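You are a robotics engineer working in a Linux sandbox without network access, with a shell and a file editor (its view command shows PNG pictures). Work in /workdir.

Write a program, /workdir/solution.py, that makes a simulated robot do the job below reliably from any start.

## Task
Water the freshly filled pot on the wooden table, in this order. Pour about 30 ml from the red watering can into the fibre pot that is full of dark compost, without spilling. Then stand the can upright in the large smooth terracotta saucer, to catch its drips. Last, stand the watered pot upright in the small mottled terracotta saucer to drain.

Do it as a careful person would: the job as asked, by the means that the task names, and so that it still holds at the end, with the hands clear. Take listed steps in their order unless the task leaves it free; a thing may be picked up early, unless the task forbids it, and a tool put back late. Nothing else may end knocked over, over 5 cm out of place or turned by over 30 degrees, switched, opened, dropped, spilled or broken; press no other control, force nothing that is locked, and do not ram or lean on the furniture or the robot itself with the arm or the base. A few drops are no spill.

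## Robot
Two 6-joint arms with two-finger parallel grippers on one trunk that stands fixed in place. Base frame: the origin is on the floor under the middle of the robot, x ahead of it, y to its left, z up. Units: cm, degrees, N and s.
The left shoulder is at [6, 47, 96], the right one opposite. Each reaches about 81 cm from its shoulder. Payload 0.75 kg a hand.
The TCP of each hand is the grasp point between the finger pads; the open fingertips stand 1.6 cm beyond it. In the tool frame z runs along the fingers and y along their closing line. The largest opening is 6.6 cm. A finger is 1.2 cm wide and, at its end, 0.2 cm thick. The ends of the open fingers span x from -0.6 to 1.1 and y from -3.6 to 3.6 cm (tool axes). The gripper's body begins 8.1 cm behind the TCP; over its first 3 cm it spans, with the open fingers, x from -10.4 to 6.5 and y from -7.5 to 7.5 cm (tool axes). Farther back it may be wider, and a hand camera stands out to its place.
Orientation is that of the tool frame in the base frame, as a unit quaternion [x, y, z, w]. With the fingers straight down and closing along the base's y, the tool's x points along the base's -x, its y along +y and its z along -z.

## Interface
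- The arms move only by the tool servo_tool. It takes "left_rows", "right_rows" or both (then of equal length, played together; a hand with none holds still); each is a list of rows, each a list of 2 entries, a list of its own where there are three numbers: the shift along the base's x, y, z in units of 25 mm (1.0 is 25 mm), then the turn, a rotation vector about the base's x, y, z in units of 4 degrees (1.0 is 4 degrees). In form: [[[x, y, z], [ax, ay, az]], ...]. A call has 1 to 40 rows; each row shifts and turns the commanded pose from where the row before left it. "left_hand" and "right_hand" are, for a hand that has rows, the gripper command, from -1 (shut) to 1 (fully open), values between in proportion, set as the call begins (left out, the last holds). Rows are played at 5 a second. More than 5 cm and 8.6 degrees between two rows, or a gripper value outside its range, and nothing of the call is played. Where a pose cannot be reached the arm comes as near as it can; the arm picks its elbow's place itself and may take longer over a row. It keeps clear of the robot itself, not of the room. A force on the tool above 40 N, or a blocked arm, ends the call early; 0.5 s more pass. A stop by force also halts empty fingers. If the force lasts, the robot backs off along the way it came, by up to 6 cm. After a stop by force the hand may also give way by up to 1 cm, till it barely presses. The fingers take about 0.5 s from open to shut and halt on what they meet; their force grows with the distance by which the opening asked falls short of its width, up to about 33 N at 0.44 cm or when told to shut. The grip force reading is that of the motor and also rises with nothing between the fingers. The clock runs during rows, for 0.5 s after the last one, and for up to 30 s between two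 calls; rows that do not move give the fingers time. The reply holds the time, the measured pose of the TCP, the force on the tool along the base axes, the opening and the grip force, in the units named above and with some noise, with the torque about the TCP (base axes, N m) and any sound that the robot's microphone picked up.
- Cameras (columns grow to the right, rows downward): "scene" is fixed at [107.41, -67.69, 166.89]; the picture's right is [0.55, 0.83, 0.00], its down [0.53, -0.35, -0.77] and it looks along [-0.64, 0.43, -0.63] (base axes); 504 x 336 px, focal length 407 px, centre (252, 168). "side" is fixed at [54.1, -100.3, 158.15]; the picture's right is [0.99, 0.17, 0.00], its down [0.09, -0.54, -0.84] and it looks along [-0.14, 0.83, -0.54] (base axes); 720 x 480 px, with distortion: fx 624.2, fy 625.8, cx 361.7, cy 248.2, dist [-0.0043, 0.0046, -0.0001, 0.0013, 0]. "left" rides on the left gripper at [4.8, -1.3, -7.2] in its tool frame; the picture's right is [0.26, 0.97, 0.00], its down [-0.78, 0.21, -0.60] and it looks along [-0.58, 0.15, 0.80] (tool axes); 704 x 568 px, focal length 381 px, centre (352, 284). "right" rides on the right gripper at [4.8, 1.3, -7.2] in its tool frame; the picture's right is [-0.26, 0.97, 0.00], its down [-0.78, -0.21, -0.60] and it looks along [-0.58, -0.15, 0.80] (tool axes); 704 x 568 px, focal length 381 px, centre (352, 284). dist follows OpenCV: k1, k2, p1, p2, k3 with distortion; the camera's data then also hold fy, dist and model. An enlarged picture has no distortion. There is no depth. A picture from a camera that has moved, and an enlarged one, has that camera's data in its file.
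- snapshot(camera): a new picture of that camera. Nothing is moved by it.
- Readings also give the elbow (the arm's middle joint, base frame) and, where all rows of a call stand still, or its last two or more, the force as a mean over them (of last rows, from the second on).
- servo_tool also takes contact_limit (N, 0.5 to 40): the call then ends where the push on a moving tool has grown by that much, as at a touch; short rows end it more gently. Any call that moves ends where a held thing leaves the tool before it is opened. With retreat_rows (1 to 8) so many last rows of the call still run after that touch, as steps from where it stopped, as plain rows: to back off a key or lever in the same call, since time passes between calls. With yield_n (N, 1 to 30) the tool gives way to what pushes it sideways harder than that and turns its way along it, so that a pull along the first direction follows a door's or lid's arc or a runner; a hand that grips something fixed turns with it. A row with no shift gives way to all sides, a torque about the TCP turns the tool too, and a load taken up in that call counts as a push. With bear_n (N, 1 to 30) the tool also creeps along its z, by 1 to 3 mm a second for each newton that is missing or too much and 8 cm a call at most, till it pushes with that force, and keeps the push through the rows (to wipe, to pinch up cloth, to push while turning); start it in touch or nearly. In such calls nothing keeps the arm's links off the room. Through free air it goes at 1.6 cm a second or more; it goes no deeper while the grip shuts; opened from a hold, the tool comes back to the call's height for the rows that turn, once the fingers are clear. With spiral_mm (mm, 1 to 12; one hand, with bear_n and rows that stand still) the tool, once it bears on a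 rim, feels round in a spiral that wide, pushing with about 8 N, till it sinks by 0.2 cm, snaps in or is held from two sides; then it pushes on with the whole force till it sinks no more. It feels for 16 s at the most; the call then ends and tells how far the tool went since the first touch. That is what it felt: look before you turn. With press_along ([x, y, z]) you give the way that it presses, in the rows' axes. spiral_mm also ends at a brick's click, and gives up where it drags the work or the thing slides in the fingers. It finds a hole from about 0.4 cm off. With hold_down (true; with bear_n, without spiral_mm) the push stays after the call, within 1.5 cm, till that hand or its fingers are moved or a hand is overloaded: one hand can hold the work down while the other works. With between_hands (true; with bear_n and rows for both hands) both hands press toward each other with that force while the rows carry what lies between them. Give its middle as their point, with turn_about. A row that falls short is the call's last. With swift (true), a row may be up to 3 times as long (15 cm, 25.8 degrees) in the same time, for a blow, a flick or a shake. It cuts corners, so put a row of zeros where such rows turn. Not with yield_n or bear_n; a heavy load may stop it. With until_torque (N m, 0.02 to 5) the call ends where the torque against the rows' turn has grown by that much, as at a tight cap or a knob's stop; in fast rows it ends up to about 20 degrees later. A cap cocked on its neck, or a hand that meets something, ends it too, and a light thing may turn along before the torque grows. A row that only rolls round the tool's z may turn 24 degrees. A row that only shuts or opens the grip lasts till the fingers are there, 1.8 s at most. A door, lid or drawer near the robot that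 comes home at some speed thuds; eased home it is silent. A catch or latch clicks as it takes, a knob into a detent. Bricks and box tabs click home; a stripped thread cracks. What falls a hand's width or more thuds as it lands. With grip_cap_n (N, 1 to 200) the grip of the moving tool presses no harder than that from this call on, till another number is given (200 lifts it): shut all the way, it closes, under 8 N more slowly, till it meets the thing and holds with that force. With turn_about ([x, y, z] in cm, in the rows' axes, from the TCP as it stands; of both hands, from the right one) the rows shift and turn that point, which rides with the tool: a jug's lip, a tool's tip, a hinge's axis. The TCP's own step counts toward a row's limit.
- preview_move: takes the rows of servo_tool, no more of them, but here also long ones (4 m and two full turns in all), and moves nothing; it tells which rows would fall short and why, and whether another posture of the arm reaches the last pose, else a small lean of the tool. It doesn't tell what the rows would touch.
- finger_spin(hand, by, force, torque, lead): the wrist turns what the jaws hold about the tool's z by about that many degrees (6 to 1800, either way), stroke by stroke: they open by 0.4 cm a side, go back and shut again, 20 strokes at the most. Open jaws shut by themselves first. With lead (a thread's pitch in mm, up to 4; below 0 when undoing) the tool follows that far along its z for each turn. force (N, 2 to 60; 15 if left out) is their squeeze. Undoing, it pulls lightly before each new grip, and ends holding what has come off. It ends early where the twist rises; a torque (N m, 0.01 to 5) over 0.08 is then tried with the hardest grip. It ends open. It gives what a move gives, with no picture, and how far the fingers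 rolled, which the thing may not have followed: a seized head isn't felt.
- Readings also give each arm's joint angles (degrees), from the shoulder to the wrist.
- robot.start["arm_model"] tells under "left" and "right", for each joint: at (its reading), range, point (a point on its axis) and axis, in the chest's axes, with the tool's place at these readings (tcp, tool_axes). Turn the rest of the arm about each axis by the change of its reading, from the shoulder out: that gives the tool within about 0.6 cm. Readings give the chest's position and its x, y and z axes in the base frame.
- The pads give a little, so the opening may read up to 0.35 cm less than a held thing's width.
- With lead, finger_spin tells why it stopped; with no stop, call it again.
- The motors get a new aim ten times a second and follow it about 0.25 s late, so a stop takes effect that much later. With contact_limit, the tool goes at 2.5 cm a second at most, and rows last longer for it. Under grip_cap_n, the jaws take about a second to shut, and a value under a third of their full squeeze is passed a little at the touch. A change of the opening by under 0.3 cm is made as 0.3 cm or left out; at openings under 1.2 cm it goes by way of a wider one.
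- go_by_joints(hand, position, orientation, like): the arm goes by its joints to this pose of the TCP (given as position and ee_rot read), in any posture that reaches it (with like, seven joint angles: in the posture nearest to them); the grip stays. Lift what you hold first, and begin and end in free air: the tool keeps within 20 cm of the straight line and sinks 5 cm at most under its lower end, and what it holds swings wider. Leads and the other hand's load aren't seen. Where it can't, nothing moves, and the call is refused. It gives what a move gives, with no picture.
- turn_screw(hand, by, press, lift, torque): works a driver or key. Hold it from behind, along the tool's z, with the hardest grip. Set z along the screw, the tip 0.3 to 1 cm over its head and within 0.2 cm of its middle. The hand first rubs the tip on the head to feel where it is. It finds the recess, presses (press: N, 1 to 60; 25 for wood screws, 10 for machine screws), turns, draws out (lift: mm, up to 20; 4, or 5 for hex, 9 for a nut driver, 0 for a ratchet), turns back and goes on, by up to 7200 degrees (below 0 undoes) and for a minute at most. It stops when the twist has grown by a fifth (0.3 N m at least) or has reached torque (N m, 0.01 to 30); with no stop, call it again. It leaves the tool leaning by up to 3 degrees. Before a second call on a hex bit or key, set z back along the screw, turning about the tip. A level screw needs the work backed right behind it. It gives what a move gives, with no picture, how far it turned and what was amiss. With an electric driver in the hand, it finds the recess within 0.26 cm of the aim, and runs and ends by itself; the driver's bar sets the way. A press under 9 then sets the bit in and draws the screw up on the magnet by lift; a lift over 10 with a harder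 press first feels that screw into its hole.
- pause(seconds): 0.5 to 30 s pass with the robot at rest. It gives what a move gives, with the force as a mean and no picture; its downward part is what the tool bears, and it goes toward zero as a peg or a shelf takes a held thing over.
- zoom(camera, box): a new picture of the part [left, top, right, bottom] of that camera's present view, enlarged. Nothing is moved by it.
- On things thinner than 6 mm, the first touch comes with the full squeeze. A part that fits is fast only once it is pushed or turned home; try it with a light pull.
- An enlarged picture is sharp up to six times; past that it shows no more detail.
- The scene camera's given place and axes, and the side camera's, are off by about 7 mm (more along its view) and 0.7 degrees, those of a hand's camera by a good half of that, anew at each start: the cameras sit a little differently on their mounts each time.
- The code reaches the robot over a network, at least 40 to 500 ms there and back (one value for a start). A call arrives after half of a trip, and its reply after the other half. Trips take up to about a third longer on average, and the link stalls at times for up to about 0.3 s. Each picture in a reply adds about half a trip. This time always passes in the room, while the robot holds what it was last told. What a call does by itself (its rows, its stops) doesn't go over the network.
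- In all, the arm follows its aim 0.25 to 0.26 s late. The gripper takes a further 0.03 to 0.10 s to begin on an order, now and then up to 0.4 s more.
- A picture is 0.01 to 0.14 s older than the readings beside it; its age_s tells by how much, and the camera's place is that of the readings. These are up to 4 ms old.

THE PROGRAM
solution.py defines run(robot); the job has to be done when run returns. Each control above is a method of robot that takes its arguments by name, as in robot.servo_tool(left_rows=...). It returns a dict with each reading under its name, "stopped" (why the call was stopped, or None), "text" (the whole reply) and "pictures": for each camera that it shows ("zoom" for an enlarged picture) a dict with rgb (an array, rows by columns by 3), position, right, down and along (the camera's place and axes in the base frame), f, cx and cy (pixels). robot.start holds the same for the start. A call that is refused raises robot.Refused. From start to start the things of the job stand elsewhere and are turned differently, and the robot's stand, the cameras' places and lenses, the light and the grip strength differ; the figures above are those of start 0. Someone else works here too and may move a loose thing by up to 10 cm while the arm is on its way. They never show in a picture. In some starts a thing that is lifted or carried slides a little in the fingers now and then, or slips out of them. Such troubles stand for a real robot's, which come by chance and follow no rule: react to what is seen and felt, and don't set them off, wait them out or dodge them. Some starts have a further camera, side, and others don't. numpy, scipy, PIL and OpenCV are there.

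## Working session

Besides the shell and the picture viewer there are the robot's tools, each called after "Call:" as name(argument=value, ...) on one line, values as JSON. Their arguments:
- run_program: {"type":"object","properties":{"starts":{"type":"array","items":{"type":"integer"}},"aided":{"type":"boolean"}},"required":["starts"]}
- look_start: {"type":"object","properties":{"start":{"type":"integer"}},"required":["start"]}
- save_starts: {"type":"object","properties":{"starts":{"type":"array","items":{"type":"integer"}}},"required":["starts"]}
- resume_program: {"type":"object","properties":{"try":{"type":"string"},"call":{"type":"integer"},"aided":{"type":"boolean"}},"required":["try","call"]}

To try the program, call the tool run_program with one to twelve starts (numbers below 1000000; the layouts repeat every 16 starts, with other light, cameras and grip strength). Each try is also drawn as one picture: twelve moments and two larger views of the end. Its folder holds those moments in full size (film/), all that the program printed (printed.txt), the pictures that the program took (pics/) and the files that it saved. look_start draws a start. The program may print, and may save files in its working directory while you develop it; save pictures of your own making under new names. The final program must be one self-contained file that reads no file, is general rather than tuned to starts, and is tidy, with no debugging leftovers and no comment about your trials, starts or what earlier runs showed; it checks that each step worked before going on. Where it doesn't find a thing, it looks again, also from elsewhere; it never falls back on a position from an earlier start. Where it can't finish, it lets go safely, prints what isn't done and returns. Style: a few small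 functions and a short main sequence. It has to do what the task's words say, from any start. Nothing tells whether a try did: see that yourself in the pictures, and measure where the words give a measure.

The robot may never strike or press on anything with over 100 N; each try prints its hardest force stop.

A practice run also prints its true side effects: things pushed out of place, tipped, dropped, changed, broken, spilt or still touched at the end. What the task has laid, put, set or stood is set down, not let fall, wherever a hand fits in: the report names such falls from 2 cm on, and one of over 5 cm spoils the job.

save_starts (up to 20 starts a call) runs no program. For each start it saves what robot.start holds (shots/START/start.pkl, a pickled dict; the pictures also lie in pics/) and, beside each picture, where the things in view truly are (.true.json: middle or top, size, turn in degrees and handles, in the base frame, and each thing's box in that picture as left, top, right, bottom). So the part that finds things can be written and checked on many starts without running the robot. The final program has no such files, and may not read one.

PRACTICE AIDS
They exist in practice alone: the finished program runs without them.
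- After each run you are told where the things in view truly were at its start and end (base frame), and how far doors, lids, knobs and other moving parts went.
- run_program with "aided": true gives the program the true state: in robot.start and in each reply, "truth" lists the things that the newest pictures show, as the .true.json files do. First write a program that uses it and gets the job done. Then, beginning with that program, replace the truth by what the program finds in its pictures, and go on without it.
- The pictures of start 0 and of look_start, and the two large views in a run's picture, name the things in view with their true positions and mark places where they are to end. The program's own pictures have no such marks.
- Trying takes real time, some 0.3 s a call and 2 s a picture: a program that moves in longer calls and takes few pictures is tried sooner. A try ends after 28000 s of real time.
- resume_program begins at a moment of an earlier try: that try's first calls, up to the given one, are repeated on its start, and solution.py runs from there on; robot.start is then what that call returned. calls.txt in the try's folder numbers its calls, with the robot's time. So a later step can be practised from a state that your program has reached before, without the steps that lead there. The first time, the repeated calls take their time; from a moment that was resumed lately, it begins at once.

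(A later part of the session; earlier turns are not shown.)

View /workdir/my/a.png

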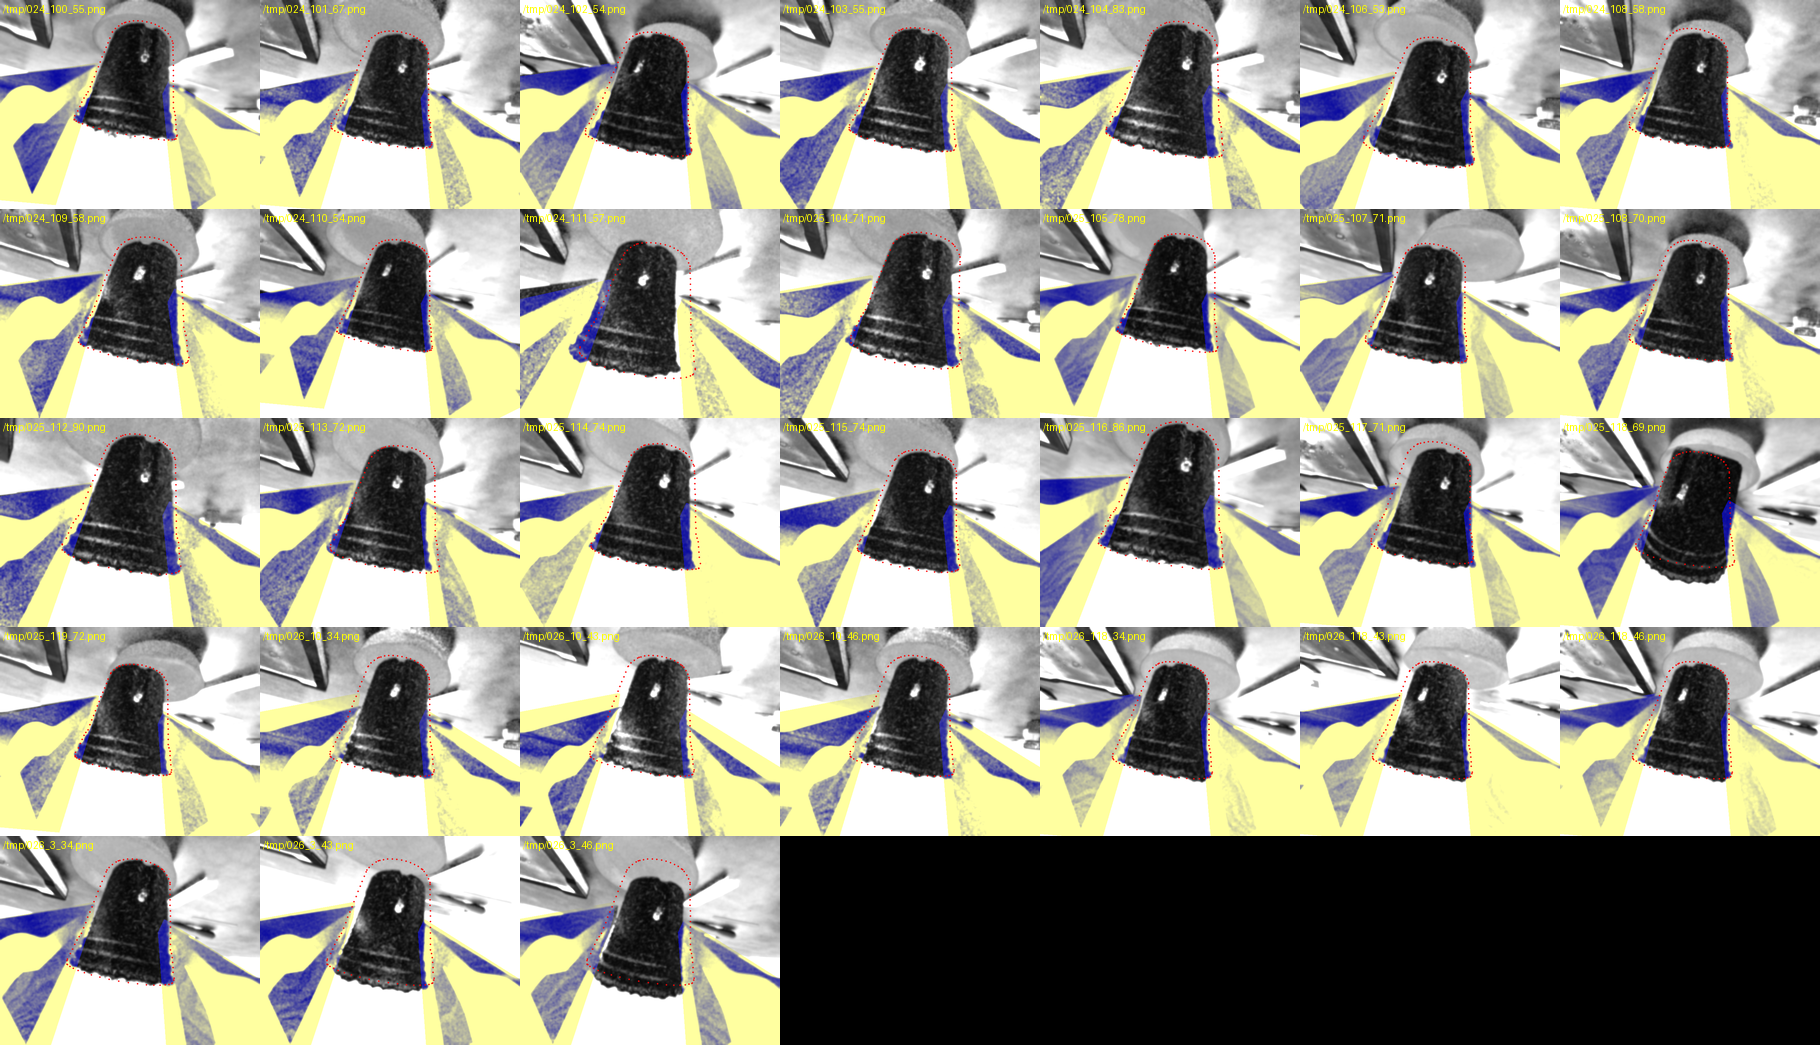

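```bash
cd /workdir && cat mk.sh && wc -l src/*.py && cat src/a_geo.py src/b_things.py
```

```text
#!/bin/sh
cd /workdir; cat src/*.py > solution.py; [ "$1" = final ] || sed "s/@ONLY@/$1/" dev/dbg.py >> solution.py; python3 -m py_compile solution.py
  107 src/a_geo.py
   88 src/b_things.py
  260 src/c_see.py
  204 src/d_arm.py
  174 src/e_plan.py
  403 src/f_job.py
 1236 total
"""Water the filled pot, then stand the can and the pot in their saucers.

The right arm handles the can and the left arm the pot. The arms' readings are
too coarse for fine work, so each hand finds its grasp with its own camera, and
the free hand's camera watches the pour and the setting down. The amount poured
is read from the waterline inside the can.

Lengths are in cm, angles in degrees; poses are 4 x 4 matrices in the base frame.
"""
import collections
import contextlib
import functools

import cv2
import numpy as np
from scipy.interpolate import CubicSpline
from scipy.ndimage import map_coordinates
from scipy.optimize import brentq
from scipy.spatial.transform import Rotation

DOSE, DOSE_SLACK = 30.0, 2.0        # ml to pour, and how much less will do
TABLE = 85.0                        # height of the table top
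WORK_AREA = np.array([[25, -55], [90, 50]])
SURVEY = [(52, y) for y in (10, -20, 28, -5, -35)]   # spots that a hand may look at in search of a thing
UP = np.array([0, 0, 1.0])


class Setback(Exception):
    """A step did not work; it may be tried again."""


# ---------------------------------------------------------------- geometry

def unit(v):
    v = np.asarray(v, float)
    return v / np.linalg.norm(v, axis=-1, keepdims=True)


def pose(axes, place=(0, 0, 0)):
    T = np.eye(4)
    T[:3, :3], T[:3, 3] = axes, place
    return T


def shift(x=0.0, y=0.0, z=0.0):
    return pose(np.eye(3), (x, y, z))


def turn(x=0.0, y=0.0, z=0.0):
    return pose(cv2.Rodrigues(np.radians([x, y, z]))[0])


def inv(T):
    return pose(T[:3, :3].T, -T[:3, :3].T @ T[:3, 3])


def carry(T, points):
    """Points given in the frame T, expressed in the frame that T is given in."""
    return np.asarray(points, float) @ T[:3, :3].T + T[:3, 3]


def step_between(A, B):
    """The shift and the rotation vector that take pose A to pose B."""
    return B[:3, 3] - A[:3, 3], Rotation.from_matrix(B[:3, :3] @ A[:3, :3].T).as_rotvec(degrees=True)


def stepped(T, move, spin):
    return pose(turn(*spin)[:3, :3] @ T[:3, :3], T[:3, 3] + move)


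def distance(A, B):
    return np.linalg.norm(A[:3, 3] - B[:3, 3])


def near(A, B, cm, degrees):
    return distance(A, B) < cm and np.linalg.norm(step_between(A, B)[1]) < degrees


def heading(T):
    return np.degrees(np.arctan2(T[1, 0], T[0, 0]))


def lean(T, up=UP):
    return np.degrees(np.arccos(np.clip(T[:3, 2] @ up, -1, 1)))


def axes_from(z, y):
    """Right-handed axes with this z, and y as near to the given one as can be."""
    z = unit(z)
    y = unit(y - z * np.dot(y, z))
    return np.c_[np.cross(y, z), y, z]


def oval(a, b, z, count=12):
    t = np.linspace(0, 2 * np.pi, count, endpoint=False)
    return np.c_[a * np.cos(t), b * np.sin(t), np.full(count, z)]


def placed(T, balls):
    return np.c_[carry(T, balls[:, :3]), balls[:, 3]]


def gap(a, b):
    """The least distance between two sets of balls (x, y, z, radius)."""
    return (np.linalg.norm(a[:, None, :3] - b[:, :3], axis=2) - a[:, None, 3] - b[:, 3]).min()


# ---------------------------------------------------------------- shapes of the things

def lathe(profile, per_cm=1.0):
    """A surface grid of level ovals; the profile's rows are (z, half length[, half width])."""
    rows = np.array(profile, float)
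    rows = np.vstack([np.linspace(a, b, 1 + int(per_cm * (b[0] - a[0])), endpoint=False)
                      for a, b in zip(rows, rows[1:])] + [rows[-1]])
    return np.array([oval(row[1], row[-1], row[0], 48) for row in rows])


def tube(knots, count):
    """A surface grid along a curve in the xz plane; knots are (x, z, half depth, half width)."""
    curve, s = CubicSpline(range(len(knots)), knots), np.linspace(0, len(knots) - 1, count)
    section = oval(1, 1, 0, 24)
    return np.array([[x, 0, z] + section[:, :1] * a * [-dz, 0, dx] - section[:, 1:2] * [0, b, 0]
                     for (x, z, a, b), (dx, dz) in zip(curve(s), unit(curve(s, 1)[:, :2]))])


def capped(grid):
    """The grid with both ends folded in, so that their edges show in an outline."""
    def fold(end, next_to_it, scale):
        middle = end.mean(0)
        return [middle + (end - middle) * scale + 0.03 * unit(middle - next_to_it.mean(0))]
    return np.concatenate([fold(grid[0], grid[1], 0.9), fold(grid[0], grid[1], 0.97), grid,
                           fold(grid[-1], grid[-2], 0.97), fold(grid[-1], grid[-2], 0.9)])


def normals(grid):
    along = unit(np.diff(grid, axis=0))
    along = np.concatenate([along[:1], along[1:] + along[:-1], along[-1:]])
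    n = unit(np.cross(np.roll(grid, -1, 1) - np.roll(grid, 1, 1), along))
    mid = len(grid) // 2
    return n * np.sign(np.sum(n[mid] * (grid[mid] - grid[mid].mean(0))))


class Thing:
    """A thing's looks, in a frame whose origin is the middle of its foot.

    patch: the surfaces that show its colour; tint: that colour as log red/green and
    log blue/green; rest: the height its foot stands at; balls: its bulk;
    sure: the share of its outline that has to match a picture.
    """

    def __init__(self, name, grids, tint, balls, rest=TABLE, patch=None, sure=0.6):
        self.name, self.tint, self.rest, self.sure = name, np.array(tint), rest, sure
        self.grids, self.normals, self.patch = grids, [normals(grid) for grid in grids], patch or grids
        self.balls = np.array(balls, float)
        points = np.concatenate([grid.reshape(-1, 3) for grid in grids])
        low, high = points.min(0), points.max(0)
        self.middle, self.size = (low + high) / 2, high - low


CAN_BODY = np.array([[0, 5.62, 3.75], [0.15, 5.89, 4.05], [0.5, 5.99, 4.13], [2, 5.92, 4.08], [6, 5.79, 4.0],
                     [7.2, 5.74, 3.98], [8, 5.56, 3.84], [9, 4.87, 3.38], [10, 4.15, 2.88],
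                     [10.52, 3.84, 2.7], [11.03, 3.71, 2.59], [11.16, 3.69, 2.58]])
CAN_HANDLE = [[3.38, 10.53, 0.45, 0.68], [2.69, 13.07, 0.5, 0.77], [1.38, 15.18, 0.51, 0.75],
              [-1.0, 16.02, 0.57, 0.72], [-3.68, 15.51, 0.53, 0.74], [-5.9, 13.63, 0.5, 0.78],
              [-7.36, 10.6, 0.51, 0.76], [-7.73, 7.19, 0.5, 0.77], [-7.03, 4.41, 0.52, 0.75],
              [-5.71, 2.31, 0.54, 0.76]]
CAN_SPOUT = [[5.09, 2.94, 1.71, 1.32], [9.0, 5.61, 1.01, 0.91], [12.07, 8.54, 0.75, 0.72],
             [14.67, 11.69, 0.59, 0.59], [16.5, 14.12, 0.57, 0.56]]
CAN_STRUT = [[3.4, 10.56, 0.5, 0.23], [11.71, 9.37, 0.51, 0.23]]
CAN_LIP = np.array([16.9, 0, 13.85])        # where the water leaves the spout
CAN_MOUTH = 11.1                            # height of the filling hole
CAN = Thing('watering can',
            [capped(lathe(CAN_BODY, 0.6)), tube(CAN_HANDLE, 37), capped(tube(CAN_SPOUT, 21)), tube(CAN_STRUT, 12)],
            (1.05, -0.11),
            [[-2.3, 0, 3.5, 4.6], [2.3, 0, 3.5, 4.6], [0, 0, 8, 4.6], [-6.5, 0, 7, 2.5], [-6, 0, 12, 2.3],
             [-2, 0, 14.5, 2.3], [2, 0, 13.5, 2.3], [8.5, 0, 6, 2.6], [11.5, 0, 8.5, 1.8], [14, 0, 11, 1.6],
             [16, 0, 13.5, 1.3]])

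POT_WALL = [[0, 1.88], [0.3, 2.05], [4.2, 2.69], [4.6, 2.85], [5.4, 3.02], [5.7, 3.12], [5.9, 3.1]]
POT_TOP, POT_MOUTH = 5.85, 2.84
POT = Thing('filled pot', [capped(lathe(POT_WALL, 3))], (0.31, -0.36), [[0, 0, 2, 2.8], [0, 0, 4.2, 3.4]],
            rest=TABLE + 1.5, patch=[lathe([[5.6, 2.5], [5.7, 1.6], [5.8, 0.7]])], sure=0.48)

SAUCER_WALL = np.array([[0, 6.3], [0.2, 6.5], [2.3, 7.35], [2.55, 7.5], [2.72, 7.45], [2.8, 7.3]])
SAUCER_FLOOR = 0.28                         # height of the floor, as a share of the saucer's height
LARGE_SAUCER, SMALL_SAUCER = (
    Thing(name, [capped(lathe(SAUCER_WALL * scale, 2))], (0.51, -0.39), np.c_[oval(6, 6, 1) * scale, [2] * 12],
          patch=[lathe(np.array([[2.5, 7], [2.55, 5], [2.6, 2.5]]) * scale)], sure=0.45)
    for name, scale in (('large saucer', 1.004), ('small saucer', 0.752)))

FINGER = np.array([[[x, y, z] for x in xs for y in (0, depth)]     # sections; y counts from its inner face
                   for xs, depth, z in (((-0.25, 0.9), 0.15, 1.7), ((-2.3, 2.2), 3.1, -5.5))])
FINGER_END = np.array([[1.15, 4.05, 0.0], [0.82, 3.3, 1.6], [-0.16, 3.27, 1.6], [-0.5, 3.27, 0.0]])
```

```bash
cd /workdir && cat src/c_see.py
```

```text
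# ---------------------------------------------------------------- seeing

class View:
    """A picture together with its camera."""

    def __init__(self, picture):
        self.axes = np.array([picture[key] for key in ('right', 'down', 'along')], float)
        self.eye = np.array(picture['position'], float)
        self.f, self.centre = picture['f'], np.array([picture['cx'], picture['cy']])
        self.rgb = cv2.GaussianBlur(np.asarray(picture['rgb'], np.float32), (0, 0), 0.7)
        self.shape = self.rgb.shape[:2]
        logs = np.log(cv2.GaussianBlur(self.rgb, (0, 0), 0.7) + 6)
        self.light, self.tint = logs[..., 1], logs[..., ::2] - logs[..., 1:2]
        self.grey, self.hidden = self.off_tint((0, 0)) < 0.22, np.zeros(self.shape, bool)

    def depth(self, points):
        return (points - self.eye) @ self.axes[2]

    def project(self, points):
        p = (points - self.eye) @ self.axes.T
        return self.centre + self.f * p[..., :2] / np.maximum(p[..., 2:], 0.1)

    def ray(self, pixels):
        p = (np.asarray(pixels) - self.centre) / self.f
        return unit(p @ self.axes[:2] + self.axes[2])

    def at_height(self, pixels, z):
        ray = self.ray(pixels)
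        return self.eye + ray * (z - self.eye[2]) / ray[..., 2:]

    def holds(self, pixels, margin=4):
        return np.all((pixels > margin) & (pixels < np.array(self.shape[::-1]) - margin), axis=-1)

    def cover(self, grids, T):
        """The mask of what the surfaces cover at pose T."""
        mask = np.zeros(self.shape, np.uint8)
        for grid in grids:
            pixels = np.round((np.clip(self.project(carry(T, grid)), -9e3, 9e3) - 0.5) * 8).astype(np.int32)
            for i in range(len(grid) - 1):
                cv2.fillConvexPoly(mask, cv2.convexHull(pixels[i:i + 2].reshape(-1, 2)), 1, 8, 3)
        return mask

    def off_tint(self, tint):
        return np.linalg.norm(self.tint - np.float32(tint), axis=2)

    def coloured(self, thing):
        """The mask of what has the thing's colour."""
        if thing is CAN:
            return self.tint.sum(2) > 0.55
        if thing is POT:
            smooth = cv2.blur(self.tint, (3, 3))
            return (self.light < 3.85) & (smooth[..., 0] - smooth[..., 1] > 0.25) & (smooth[..., 0] < 0.6)
        return (self.off_tint(thing.tint) < 0.15) & (self.light > 3.8)


def sample(layer, pixels):
    return map_coordinates(layer, [pixels[..., 1] - 0.5, pixels[..., 0] - 0.5], order=1, mode='nearest')


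def on_picture(view, points, outward):
    """The points' pixels, and the outward directions there."""
    return view.project(points), unit(outward @ view.axes[:2].T)


def outline(view, thing, T):
    """Points of the thing's outline at pose T, and the surface normals there."""
    eye, found = carry(inv(T), view.eye), []
    for grid, n in zip(thing.grids, thing.normals):
        data = np.dstack([grid, n, np.sum(n * (grid - eye), 2)])
        for a, b in ((data, np.roll(data, -1, 1)), (data[:-1], data[1:])):
            grazing = a[..., 6] * b[..., 6] < 0
            a, b = a[grazing], b[grazing]
            found.append(a + (b - a) * a[:, 6:] / (a[:, 6:] - b[:, 6:]))
    found = np.concatenate(found)
    points, outward = carry(T, found[:, :3]), found[:, 3:6] @ T[:3, :3].T
    pixels, n = on_picture(view, points, outward)
    free = sample(view.cover(thing.grids, T), pixels + 2.5 * n) == 0
    return points[free], outward[free]


def line_edge(view, points):
    """A line's points, and its normals across the view, to the right of the way it runs."""
    return points, unit(np.cross(points - view.eye, np.gradient(points, axis=0)))


def near_rim(view, T):
    """The pot's rim where it cuts off the view of the compost."""
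    points, outward = line_edge(view, carry(T, oval(POT_MOUTH, POT_MOUTH, POT_TOP, 60)))
    front = np.sum(unit(points - points.mean(0)) * unit(view.eye - points), 1) > -0.1
    return points[front], outward[front]


def finger_ends(view, T):
    """The edges of the open fingers' ends, for the tool at pose T."""
    lines = [line_edge(view, carry(T, np.linspace(a, b, 14)[1:-1][::side] * [1, side, 1]))
             for a, b in zip(FINGER_END, FINGER_END[1:]) for side in (1, -1)]
    return tuple(np.concatenate(part) for part in zip(*lines))


def contours(view, thing, T):
    """The thing's kinds of edge: where they lie at a pose, and a layer that falls outward across them."""
    whole = functools.partial(outline, view, thing)
    hidden = view.hidden if thing is CAN else view.hidden | view.coloured(CAN)
    blind = np.where(cv2.dilate(np.uint8(hidden), np.ones((5, 5))), np.nan, 0)
    if thing is CAN:
        return [(whole, blind + view.rgb @ np.float32([1, -2, 1]))]
    if thing is POT:
        wall = (view.cover(POT.grids, T) > view.cover(POT.patch, T)) & (view.light > 3.6) & ~view.grey & ~hidden
        tint = np.median(view.tint[wall], 0) if wall.any() else POT.tint
        return [(whole, blind - 200 * view.off_tint(tint)), (functools.partial(near_rim, view), blind - 60 * view.light)]
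    shine = cv2.GaussianBlur(cv2.dilate(view.rgb[..., 0], np.ones((7, 7))), (0, 0), 3) + 20
    return [(whole, blind + cv2.GaussianBlur(view.rgb @ np.float32([200, -320, 80]), (0, 0), 0.7) / shine)]


def edge_offsets(layer, pixels, n, reach):
    """How far along n the layer falls most steeply, and whether that is a clear edge."""
    s = np.arange(-reach - 1, reach + 1.01, 0.5)
    values = sample(layer, pixels[:, None] + s[:, None] * n[:, None])
    fall, s = np.nan_to_num(values[:, :-4] - values[:, 4:]) / 2, s[2:-2]
    best = np.argmax(fall * np.exp(-0.5 * (s / reach) ** 2), 1)
    inner = np.clip(best, 1, len(s) - 2)
    a, b, c = (fall[np.arange(len(best)), inner + k] for k in (-1, 0, 1))
    fine = np.clip(0.5 * (a - c) / np.minimum(a - 2 * b + c, -1e-6), -1, 1)
    return s[inner] + 0.5 * fine, (b > 5) & (best == inner)


def edge_misfit(view, kinds, T, reach):
    """For each edge point: its offset in pixels, that offset's slope against a move of the pose,
    whether a clear edge was found, and whether anything stands in the way."""
    parts = []
    for where, layer in kinds:
        points, outward = where(T)
        pixels, n = on_picture(view, points, outward)
        offset, clear = edge_offsets(layer, pixels, n, reach)
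        slope = np.stack([np.sum((view.project(points + 0.01 * e) - pixels) * n, 1) * 100 for e in np.eye(3)], 1)
        inside = view.holds(pixels)
        blocked = ~inside | np.isnan(sample(layer, pixels)) | (sample(np.uint8(view.grey), pixels - 2 * n) > 0)
        parts.append((offset, np.c_[slope, np.radians(np.cross(points - T[:3, 3], slope))], clear & inside, blocked))
    return (np.concatenate(part) for part in zip(*parts))


def fit_edges(view, kinds, guess, slack, px_per_cm):
    """The pose at which the edges match the picture, and the share of them that do.

    slack: how far x, y, z and the turns about them may well be from the guess.
    """
    T, stiffness = guess, 1 / np.array(slack) ** 2
    for reach in np.maximum(np.array([1.2, 0.9, 0.6, 0.45, 0.3, 0.2, 0.15, 0.15]) * px_per_cm, 2.5).round():
        offset, slope, clear, blocked = edge_misfit(view, kinds, T, reach)
        if clear.sum() < 12:
            return guess, 0.0
        weight = clear / (1 + (offset / (0.3 * reach)) ** 2) / (0.5 * reach) ** 2
        change = np.linalg.solve(slope.T @ (slope * weight[:, None]) + np.diag(stiffness),
                                 slope.T @ (weight * offset) + stiffness * np.concatenate(step_between(T, guess)))
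        T = stepped(T, change[:3], change[3:])
    matched = clear & (abs(offset) < max(1.2, 0.08 * px_per_cm))
    return T, matched.sum() / max(np.sum(matched | ~blocked), 0.4 * len(offset))


def fit(view, thing, guess, slack):
    if not view.cover(thing.patch, guess).any():
        return guess, 0.0
    px_per_cm = view.f / max(np.linalg.norm(carry(guess, thing.middle) - view.eye), 8)
    return fit_edges(view, contours(view, thing, guess), guess, slack, px_per_cm)


def slide_onto(view, thing, T, reach, rise):
    """Pose T shifted, by up to reach on the level and rise in height, till the thing's colour fills it
    and does not spill over; and how well it then does, up to 1."""
    inside = carry(T, np.concatenate([grid.reshape(-1, 3) for grid in thing.patch]))
    if thing is POT:
        outside = carry(T, oval(POT_MOUTH + 0.35, POT_MOUTH + 0.35, POT_TOP, 60))
    else:
        points, outward = outline(view, thing, T)
        inside = np.vstack([inside[::len(inside) // len(points) + 1], points - 0.3 * outward])
        outside = points + 0.6 * outward
    inside, outside = (p[::len(p) // 120 + 1] for p in (inside, outside))
    field = np.pad(np.where(view.hidden, 0, 2.0 * view.coloured(thing) - 1), 1)

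    def colour(points):
        pixels = np.clip(view.project(points) + 1, 0, np.array(field.shape[::-1]) - 1).astype(int)
        return field[pixels[..., 1], pixels[..., 0]].mean(1)
    best = np.zeros(3)
    for step, span in ((1, reach), (0.33, 1)):
        level, height = (np.arange(-int(limit / step), int(limit / step) + 1) * step for limit in (span, min(span, rise)))
        shifts = best + np.stack(np.meshgrid(level, level, height), -1).reshape(-1, 3)
        scores = 0.6 * colour(inside + shifts[:, None]) - 0.4 * colour(outside + shifts[:, None])
        best = shifts[np.argmax(scores - 0.008 * np.linalg.norm(shifts * [1, 1, 2], axis=1))]
    return shift(*best) @ T, scores.max()


def guesses(view, thing):
    """Poses on the table at which the thing may stand, the likeliest first."""
    mask, found = np.uint8(view.coloured(thing) & ~view.hidden), []
    _, _, stats, centres = cv2.connectedComponentsWithStats(cv2.morphologyEx(mask, cv2.MORPH_OPEN, np.ones((3, 3))))
    height = thing.patch[0][..., 2].mean()
    for area, centre in zip(stats[1:, 4], centres[1:]):
        place = view.at_height(centre, thing.rest + height) - height * UP
        if view.depth(place) < 8 or np.any(place[:2] < WORK_AREA[0]) or np.any(place[:2] > WORK_AREA[1]):
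            continue
        if 0.2 < area / max(view.cover(thing.patch, shift(*place)).sum(), 100) < 3:
            found += [slide_onto(view, thing, shift(*place) @ turn(z=angle), 0.3 * thing.size[0], 0)
                      for angle in (range(0, 360, 15) if thing is CAN else [0])]
    return [T for T, score in sorted(found, key=lambda item: -item[1])[:3] if score > 0.25]


# ---------------------------------------------------------------- the water in the can

def outside_cavity(points):
    """Above zero for points, in the can's frame, that lie beyond its inner wall."""
    length, width = (np.interp(points[..., 2], CAN_BODY[2:, 0], CAN_BODY[2:, k] - 0.15) for k in (1, 2))
    return np.hypot(points[..., 0] / length, points[..., 1] / width) - 1


CELL = 0.2
CAVITY = np.mgrid[-5.9:6:CELL, -4.1:4.2:CELL, 0.3:10:CELL].reshape(3, -1).T
CAVITY = CAVITY[outside_cavity(CAVITY) < 0]


def volume_below(up, level):
    """The ml that the can holds below a plane given in its own frame."""
    return CELL ** 3 * np.clip((level - CAVITY @ up) / CELL + 0.5, 0, 1).sum()


def tilt_for(volume, head):
    """The tilt at which that much water stands head cm above the lip."""
    def excess(tilt):
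        up = turn(y=-tilt)[:3, 2]
        return volume_below(up, up @ CAN_LIP + head) - volume
    return brentq(excess, 0, 85, xtol=0.02)


def waterline(view, can):
    """Points, in the can's frame, where the water seen through the filling hole meets the far wall."""
    hole = view.cover([lathe([[CAN_MOUTH - 0.1, 3.2, 2.15], [CAN_MOUTH, 3.2, 2.15]])], can)
    handle = cv2.dilate(view.cover(CAN.grids[1:2], can), np.ones((7, 7)))
    water = np.uint8(view.tint[..., 0] < 0.35)
    row, column = np.nonzero((water > cv2.erode(water, np.ones((3, 3)))) & (hole > handle))
    slope = np.gradient(cv2.GaussianBlur(np.float32(water), (0, 0), 2))
    pixels, n = np.c_[column, row] + 0.5, unit(1e-9 - np.c_[slope[1][row, column], slope[0][row, column]])
    offset, clear = edge_offsets(view.rgb @ np.float32([-1, 1, 1]), pixels, n, 3)
    eye = carry(inv(can), view.eye)
    clear &= n @ unit(view.axes[:2] @ can[:3, 1]) * -np.sign(eye[1]) > 0.75
    rays = view.ray(pixels + offset[:, None] * n)[clear] @ can[:3, :3]
    length = (CAN_MOUTH - eye[2]) / rays[:, 2:]
    for half in 10 * 0.5 ** np.arange(14):
        length += half * (outside_cavity(eye + (length + half) * rays) < 0)[:, None]
    return eye + length * rays


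def water_volume(view, can, up):
    """The ml in the can, by its waterline."""
    normal = up @ can[:3, :3]
    heights = waterline(view, can) @ normal
    alike = abs(heights[:, None] - heights) < 0.2
    if alike.sum(1).max(initial=0) < 12:
        raise Setback('the waterline does not show')
    return volume_below(normal, heights[alike[alike.sum(1).argmax()]].mean())
```

```bash
cd /workdir && cat src/d_arm.py src/e_plan.py
```

```text
# ---------------------------------------------------------------- the arms

JOINTS = [0, 1, 3, 4, 5, 6]                             # the readings that belong to real joints
JOINT_AXES = [2, 1, 1, 2, 1, 2]
SAG = np.array([0, 0.185, 0.1, 0.5, 0.4, 0.4])          # degrees that a joint gives per N m of the arm's weight
GIVE = np.array([0, 0.45, 0.2, 1.0, 1.0, 1.0])          # the same per N m of a load
STICK = np.array([0.11, 0.36, 0.18, 0.15, 0.15, 0.12])  # degrees that it trails by friction
RUB = np.array([0, 0.095, 0.07, 0.05, 0.05, 0.05])      # and so many more per N m
TUCKED = [-10, 75]                                      # shoulder and elbow of an arm that is drawn in
SETTLED = np.array([0.14, 0.16, 0.2, 0.5, 0.5, 0.5])
FINGERS = np.array([[0, y * side, z, r] for side in (1, -1)
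                    for y, z, r in ((3.4, 0, 1.6), (3.9, -2.3, 1.6), (4.3, -4.8, 2.1))])
HAND = np.vstack([FINGERS, [[0, 0, -6, 3.5], [0, 5.5, -9.6, 2.6], [0, -5.5, -9.6, 2.6], [0, 0, -10, 3.5],
                            [4.3, 0, -9.3, 2.7], [-4.5, 0, -10.5, 2.5], [-8, 0, -10.3, 3],
                            [0, 0, -14.5, 3.8], [0, 0, -19.5, 4]]])


class Linkage:
    """An arm's kinematics, with the joint angles signed so that both arms are alike."""

    def __init__(self, model, chest):
        shoulder, elbow, wrist = np.array(model['point'])[[1, 3, 5]]
        self.shoulder, self.range = shoulder + chest, np.array(model['range'])[JOINTS]
        self.upper, self.fore, self.hand = np.linalg.norm(np.diff([shoulder, elbow, wrist, model['tcp']], axis=0), axis=1)
        self.sign = np.where(np.equal(JOINT_AXES, 2), np.sign(model['axis'][0][2]), 1)
        crook = np.degrees(np.arcsin(np.cross(UP, unit(elbow - shoulder)) @ model['axis'][1])) - model['at'][1]
        self.zero = np.array([0, crook, -crook, 0, 0, 0])

    def frames(self, q):
        """The frame after each joint, then the tool's."""
        frames = [shift(*self.shoulder)]
        for length, axis, angle in zip((0, 0, self.upper, 0, self.fore, 0), JOINT_AXES, q + self.zero):
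            frames.append(frames[-1] @ shift(z=length) @ turn(*angle * np.eye(3)[axis]))
        return np.array(frames[1:] + [frames[-1] @ shift(z=self.hand)])

    def tool(self, q):
        return self.frames(q)[-1]

    def postures(self, T):
        """The joint angles, with the elbow up, that reach the tool pose T."""
        x, y, z = T[:3, 3] - self.hand * T[:3, 2] - self.shoulder
        cosine = (x * x + y * y + z * z - self.upper ** 2 - self.fore ** 2) / (2 * self.upper * self.fore)
        if abs(cosine) >= 1:
            return []
        bend = np.arccos(cosine)
        lift = np.arctan2(np.hypot(x, y), z) - np.arctan2(np.sin(bend), self.upper / self.fore + cosine)
        arm = np.degrees([np.arctan2(y, x), lift, bend])
        M = (turn(z=arm[0]) @ turn(y=arm[1] + arm[2])).T @ T
        wrists = ([np.arctan2(s * M[1, 2], s * M[0, 2]), s * np.arccos(np.clip(M[2, 2], -1, 1)),
                   np.arctan2(s * M[2, 1], -s * M[2, 0])] for s in (1, -1))
        return [q for q in (np.r_[arm, np.degrees(wrist)] - self.zero for wrist in wrists) if self.margin(q) > 2]

    def margin(self, q):
        return min((q - self.range[:, 0]).min(), (self.range[:, 1] - q).min())

    def strain(self, q):
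        """Small for an easy posture; over 1 near a joint's limit, at full stretch or with a straight wrist."""
        spare_reach = (self.upper + self.fore) * (1 - np.cos(np.radians(q[2] + self.zero[2]) / 2))
        return max(10 / self.margin(q), 2.5 / spare_reach, 20 / (abs(q[4]) + 0.1))

    def line(self, q, goals, about=np.eye(4), step=2.0):
        """The postures, from q on, that take a frame riding with the tool straight through the goals."""
        path = []
        for goal in goals:
            start = self.tool(q) @ about
            move, spin = step_between(start, goal)
            count = 1 + int(max(np.linalg.norm(move), np.linalg.norm(spin) / 2.5) / step)
            for share in np.arange(1, count + 1) / count:
                options = self.postures(stepped(start, move * share, spin * share) @ inv(about))
                options = [p for p in options if abs(p - q).max() < 30 and p[4] * q[4] > 0]
                if not options:
                    raise Setback('a pose is out of reach')
                q = options[0]
                path.append(q)
        return path

    def balls(self, q):
        frames = self.frames(q)
        forearm = np.linspace(frames[2, :3, 3], frames[4, :3, 3], 5, endpoint=False)
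        return np.vstack([placed(frames[-1], HAND), np.c_[forearm, np.full(5, 3.5)]])

    def torques(self, q, load):
        """The N m on each joint from the arm's own weight, and from a load of so many kg below the TCP."""
        frames = self.frames(q)
        places, axes = frames[:, :3, 3], frames[range(6), :3, JOINT_AXES] * -1

        def of(mass, place, last_joint):
            return 0.0981 * mass * np.sum(axes * np.cross(place - places[:6], UP), 1) * (np.arange(6) <= last_joint)
        own = (of(0.8, (places[1] + 2 * places[2]) / 3, 1) + of(0.7, (places[2] + places[4]) / 2, 2)
               + of(0.9, 0.55 * places[4] + 0.45 * places[6], 4))
        return own, of(load[0], carry(frames[-1], load[1]), 5)


class Arm(Linkage):
    """An arm whose moves allow for the sag and the friction of its joints.

    grip: how it takes the thing it is at; hold: that thing's pose in the tool frame while it is held;
    origin: where it was taken from; bias: how far off level and off the table it stood there by the readings.
    """

    def __init__(self, robot, name, readings):
        super().__init__(robot.start['arm_model'][name], robot.start['chest position'])
        self.robot, self.name, self.readings = robot, name, readings
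        self.grip, self.hold, self.origin, self.bias, self.weight_share = None, None, None, np.eye(4), 0.0
        inward = -20 * np.sign(self.shoulder[1])
        self.parked = np.array([inward, *TUCKED, 0, 100, 0])
        self.way, self.trim = np.zeros(6), np.zeros(6)
        self.aim, self.command = self.joints(), self.pose()
        view = View(robot.start['pictures'][name])
        self.camera = inv(self.pose()) @ pose(view.axes.T, view.eye)
        self.field = view.centre / view.f
        self.mount_error, self.mount_score = np.zeros(3), 0.6

    def read(self, what):
        return self.readings[f'{self.name}_{what}']

    def joints(self):
        return np.array(self.read('joint angles'))[JOINTS] * self.sign

    def pose(self):
        return pose(Rotation.from_quat(self.read('ee_rot')).as_matrix(), self.read('position'))

    def holds(self):
        return self.hold is not None and self.grip.widths[0] < self.read('grip_width') < self.grip.widths[1]

    def bulk(self, q):
        """The balls of the arm and its load."""
        load = [] if self.hold is None else [placed(self.tool(q) @ self.hold, self.grip.thing.balls)]
        return np.vstack([self.balls(q)] + load)

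    def lead(self, q):
        """The angles to ask for so that the joints come to rest at q."""
        self.way = np.where(abs(q - self.aim) > 0.02, np.sign(q - self.aim), self.way)
        self.aim = q
        load = (0, np.zeros(3)) if self.hold is None else (self.grip.mass * self.weight_share,
                                                           carry(self.hold, [0, 0, 3.5]))
        own, extra = self.torques(q, load)
        return q - SAG * own - GIVE * extra + self.way * (STICK + RUB * abs(own + extra)) + self.trim

    def call(self, control, **arguments):
        """One call to the robot; a move that is refused, stopped or falls short is a setback."""
        try:
            reply = control(**arguments)
            self.readings.update(reply)
            trouble = reply['stopped'] or next((key for key in reply if 'out of reach' in key), None)
        except self.robot.Refused as refusal:
            trouble = refusal
        if trouble:
            self.aim, self.command = self.joints(), self.pose()
            raise Setback(f'the {self.name} arm stopped: {trouble}')

    def play(self, path, weight_share=None, **options):
        """Follows the postures, a row each; the share of the load that the arm bears may change on the way."""
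        rows, last = [], self.weight_share if weight_share is None else weight_share
        for q, self.weight_share in zip(path, np.linspace(self.weight_share, last, len(path) + 1)[1:]):
            goal = self.tool(self.lead(q))
            move, spin = step_between(self.command, goal)
            count = 1 + int(max(np.linalg.norm(move) / 4.5, np.linalg.norm(spin) / 8))
            rows += [[(move / count / 2.5).tolist(), (spin / count / 4).tolist()]] * count
            self.command = goal
        rows.append([[0, 0, 0], [0, 0, 0]])
        for i in range(0, len(rows), 40):
            self.call(self.robot.servo_tool, **{f'{self.name}_rows': rows[i:i + 40]}, **options)

    def move(self, goal, about=np.eye(4), step=1.0):
        """Goes straight to the goal, then trims the joints till they read as they should."""
        self.play(self.line(self.aim, [goal], about, step))
        for _ in range(3):
            error = (self.aim - self.joints()) * (abs(self.aim - self.joints()) > SETTLED)
            if not error.any() or near(self.pose(), self.tool(self.aim), 0.22, 0.8):
                break
            self.way = np.clip(self.way + np.sign(error), -1, 1)
            self.trim = np.clip(self.trim + 0.6 * error, -2, 2)
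            self.play([self.aim])

    def jump(self, q):
        """Goes to the posture by the joints."""
        self.trim = np.zeros(6)
        q = self.lead(q)
        self.command = self.tool(q)
        self.call(self.robot.go_by_joints, hand=self.name, position=self.command[:3, 3].tolist(),
                  orientation=Rotation.from_matrix(self.command[:3, :3]).as_quat().tolist(),
                  like=np.insert(q * self.sign, 2, 0).tolist())

    def fingers(self, opening, **options):
        self.play([self.aim] * 7, **{f'{self.name}_hand': opening}, **options)

    def look(self):
        """A view from the hand; where the open fingers show well, they tell how the camera sits on its mount."""
        picture = self.robot.snapshot(camera=self.name)['pictures'][self.name]
        view = View(picture)
        if self.read('grip_width') > 6.5:
            tool = pose(view.axes.T, view.eye) @ inv(self.camera)
            seen, score = fit_edges(view, [(functools.partial(finger_ends, view), -60 * view.light)], tool,
                                    (0.4, 0.4, 0.4, 0.01, 0.01, 0.01), 20)
            if score > self.mount_score:
                self.mount_error, self.mount_score = view.axes @ (tool - seen)[:3, 3], score
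        view.eye = view.eye + self.mount_error @ view.axes
        fingers = [(FINGER + [0, self.read('grip_width') / 2, 0]) * [1, side, 1] for side in (1, -1)]
        load = [] if self.hold is None else [carry(self.hold, grid) for grid in self.grip.thing.grids]
        view.hidden = view.cover(fingers + load, self.pose()) > 0
        return view


# ---------------------------------------------------------------- planning

Grip = collections.namedtuple('Grip', 'thing grasps opening force widths mass lift')
CAN_GRIP = Grip(CAN, [(shift(-2.9, 0, 15.8) @ turn(y=-16) @ turn(z=skew) @ pose(axes_from([0, side, 0], UP * flip)),
                       abs(skew) / 50 + 0.1 * (flip != side))
                      for side in (1, -1) for flip in (1, -1) for skew in (0, -20, 20)],
                opening=0.15, force=200, widths=(0.2, 1.6), mass=0.35, lift=5.0)
POT_GRIP = Grip(POT, [(turn(z=angle) @ shift(-0.4, 0, 3.6) @ turn(y=132), abs(angle) / 100)
                      for angle in range(-75, 76, 15)],
                opening=1.0, force=6, widths=(3.5, 6.3), mass=0.08, lift=4.0)
APPROACH = [(14, 1.5), (9.5, 0), (5.5, 0), (-0.3, 0)]   # how far behind and above the grasp the hand halts
POUR_TILTS = (15, 25, 42)                               # safe with any filling, about at rest, the steepest


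def pouring(tilt):
    """The can, tilted so far with its lip over the pot, in the pot's frame."""
    T = turn(y=tilt) @ shift(*-CAN_LIP)
    return shift(-1.1, 0, max(POT_TOP + 2.6, 2.2 - carry(T, [5.9, 0, 0])[2])) @ T


def clearance(job, arm, path, spare=()):
    """How far the arm stays from the other arm and from the things on the table, except those to spare."""
    other = job.other(arm)
    spare = [*spare, *(each.grip.thing for each in (arm, other) if each.hold is not None)]
    standing = [placed(T, thing.balls) for thing, T in job.places.items() if thing in (CAN, POT) and thing not in spare]
    obstacles = np.vstack([other.bulk(other.aim), *standing])
    return min(gap(arm.bulk(q), obstacles) for q in path)


def headroom(balls):
    """How far the balls stay above the clutter, which is low in the work area and may be tall beside it."""
    x, y, z, r = balls.T
    beside = (x + r > WORK_AREA[0, 0] + 8) & ((y - r < WORK_AREA[0, 1] - 15) | (y + r > WORK_AREA[1, 1] + 2))
    return (z - r - TABLE - np.where(beside, 22, 4)).min()


def path_cost(job, arm, path, spare=()):
    """Low for a short and easy path with room around it."""
    room = clearance(job, arm, path[::2] + path[-1:], spare)
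    strain = max(arm.strain(q) for q in path)
    if room < 2.5 or strain > 1.5:
        raise Setback('there is no clear path')
    return strain ** 2 + 2 / room + len(path) / 40


def ranked(options, plan):
    """The plans that can be made of the options, the cheapest first; a plan is (cost, ...)."""
    plans = []
    for option in options:
        with contextlib.suppress(Setback):
            plans.append(plan(option))
    if not plans:
        raise Setback('no way was found for the arm')
    return sorted(plans, key=lambda item: item[0])


def arc(A, B, centre):
    """Poses from A to B that keep their distance from the centre."""
    a, b = (complex(*(T[:2, 3] - centre[:2])) for T in (A, B))
    move, spin = step_between(A, B)
    for share in (0.25, 0.5, 0.75, 1):
        T, place = stepped(A, move * share, spin * share), a * (b / a) ** share
        T[:2, 3] = centre[:2] + [place.real, place.imag]
        yield T


def plan_pour(job, arm, q, hold):
    """The cost, the pot's frame turned to the way of pouring, and the path that brings the can there."""
    def plan(angle):
        pot = job.places[POT] @ turn(z=angle)
        path = arm.line(q, arc(arm.tool(q) @ hold, pot @ shift(z=2) @ pouring(0) @ arm.bias, pot[:3, 3]), hold)
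        tilts = arm.line(path[-1], [pot @ pouring(tilt) @ arm.bias for tilt in POUR_TILTS], hold)
        return path_cost(job, arm, path + tilts, [CAN, POT]) + job.whim() / 2, pot, path
    return ranked(range(0, 360, 10), plan)[0]


def plan_grasp(job, arm, grip):
    """The tool's pose in the thing's frame, and the posture that the approach begins in."""
    place = job.places[grip.thing]

    def stops(grasp):
        return [place @ shift(z=up) @ grasp @ shift(z=-back) for back, up in APPROACH]

    def plan(option):
        grasp, cost, q = option
        path = arm.line(q, stops(grasp)[1:] + [place @ shift(z=grip.lift) @ grasp])
        cost += path_cost(job, arm, path, [grip.thing]) + abs(q[3]) / 500 + job.whim()
        if grip.thing is CAN and job.poured < DOSE - DOSE_SLACK:
            cost += plan_pour(job, arm, path[-1], inv(grasp))[0]
        return cost, grasp, q
    arm.bias = np.eye(4)
    return ranked([(grasp, cost, q) for grasp, cost in grip.grasps for q in arm.postures(stops(grasp)[0])], plan)[0][1:]


def drawn_back(tool):
    """The tool's poses on its way back from a thing."""
    return [tool @ shift(z=-9), shift(z=1.5) @ tool @ shift(z=-12)]


def hovering(arm, seat, short):
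    """The load's pose at its carrying height, so many cm short of the seat."""
    back = -short * unit((seat @ inv(arm.hold))[:3, 2] * [1, 1, 0])
    return shift(*back[:2], arm.grip.thing.rest + arm.grip.lift - TABLE - 0.7) @ seat


def plan_seat(job, arm, place, short):
    """The load's pose when stood at the place, the path that brings it near there, and the postures after that."""
    thing, start = arm.grip.thing, arm.tool(arm.aim) @ arm.hold
    centre = job.places[POT if thing is CAN else CAN][:3, 3]
    kept_free = placed(job.places[POT], np.array([[-6, 0, 8, 6]]))

    def plan(angle):
        seat = shift(*place) @ turn(z=heading(start) + angle)
        over = hovering(arm, seat @ arm.bias, short)
        tool = seat @ arm.bias @ inv(arm.hold)
        path = arm.line(arm.aim, arc(start, over, centre), arm.hold)
        sweep = arm.line(path[-1], [tool, *drawn_back(tool)])
        cost = path_cost(job, arm, path + sweep, [POT]) + job.whim()
        if thing is CAN:
            facing = unit((job.other(arm).shoulder - place) * [1, 1, 0]) @ tool[:3, 2]
            return cost - facing + 5 / max(gap(placed(seat, CAN.balls), kept_free), 0.1), seat, path, sweep
        return cost + abs(angle) / 60, seat, path, sweep
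    return ranked(range(-180, 180, 15), plan)[0][1:]


def hidden_share(eye, points, balls):
    """The share of the points that the balls hide, or nearly hide, from the eye."""
    rays, centres = points - eye, balls[:, :3] - eye
    reach = np.clip(unit(rays) @ centres.T, 0, np.linalg.norm(rays, axis=1)[:, None])
    miss = np.linalg.norm(unit(rays)[:, None] * reach[..., None] - centres, axis=2) - balls[:, 3]
    return np.clip(1 - miss.min(1), 0, 1).mean()


def plan_view(job, arm, points, frame, direction, spread, keep_off):
    """Postures that show the points, the best first, and keep off the given balls.

    The camera is to lie from the frame's origin in about this direction, or in its mirror image in y.
    """
    dice, views = job.dice, []
    for _ in range(4000):
        noise, length = dice.normal(size=3), dice.uniform(19, 45)
        eye = carry(frame, unit(unit(direction) * [1, dice.choice([1, -1]), 1] + noise * spread) * length)
        axes = axes_from(unit(points - eye).mean(0), dice.normal(size=3)) @ turn(*dice.normal((-6, 0), (8, 5)))[:3, :3]
        tool = pose(axes, eye) @ inv(arm.camera)
        for q in arm.postures(tool):
            if arm.strain(q) > 1.5:
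                continue
            seen = (points - eye) @ axes
            outside = np.any(abs(seen[:, :2] / seen[:, 2:]) > arm.field - 0.15, axis=1).mean()
            hidden = hidden_share(eye, points, np.vstack([placed(tool, FINGERS), job.other(arm).balls(job.other(arm).aim)]))
            balls = arm.balls(q)
            room = min(gap(balls, keep_off), headroom(balls))
            if room > 4.5:
                views.append((0.3 * noise @ noise + length / 12 + 8 * (outside + hidden) + 5 / room
                              + abs(q - arm.aim).max() / 150, q))
    return [q for _, q in sorted(views, key=lambda view: view[0])[:8]]


def plan_travel(job, arm, goal):
    """Postures that lead the free arm to the goal through clear space, no more than 40 degrees apart."""
    def between(postures, step):
        return [q for a, b in zip([arm.aim] + postures, postures)
                for q in np.linspace(a, b, 2 + int(abs(b - a).max() / step))[1:]]

    def room(q):
        return min(clearance(job, arm, [q]), headroom(arm.balls(q)))
    first, last = (np.r_[q[0], TUCKED, q[3:]] for q in (arm.aim, goal))
    needed = min(3.5, room(arm.aim) - 0.5, room(goal) - 0.5)
    for way in ([], [first], [last], [first, last], [first, arm.parked, last]):
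        if all(room(q) > needed for q in between(way + [goal], 3)):
            return between(way + [goal], 40)
    raise Setback(f'there is no clear way for the {arm.name} arm')
```

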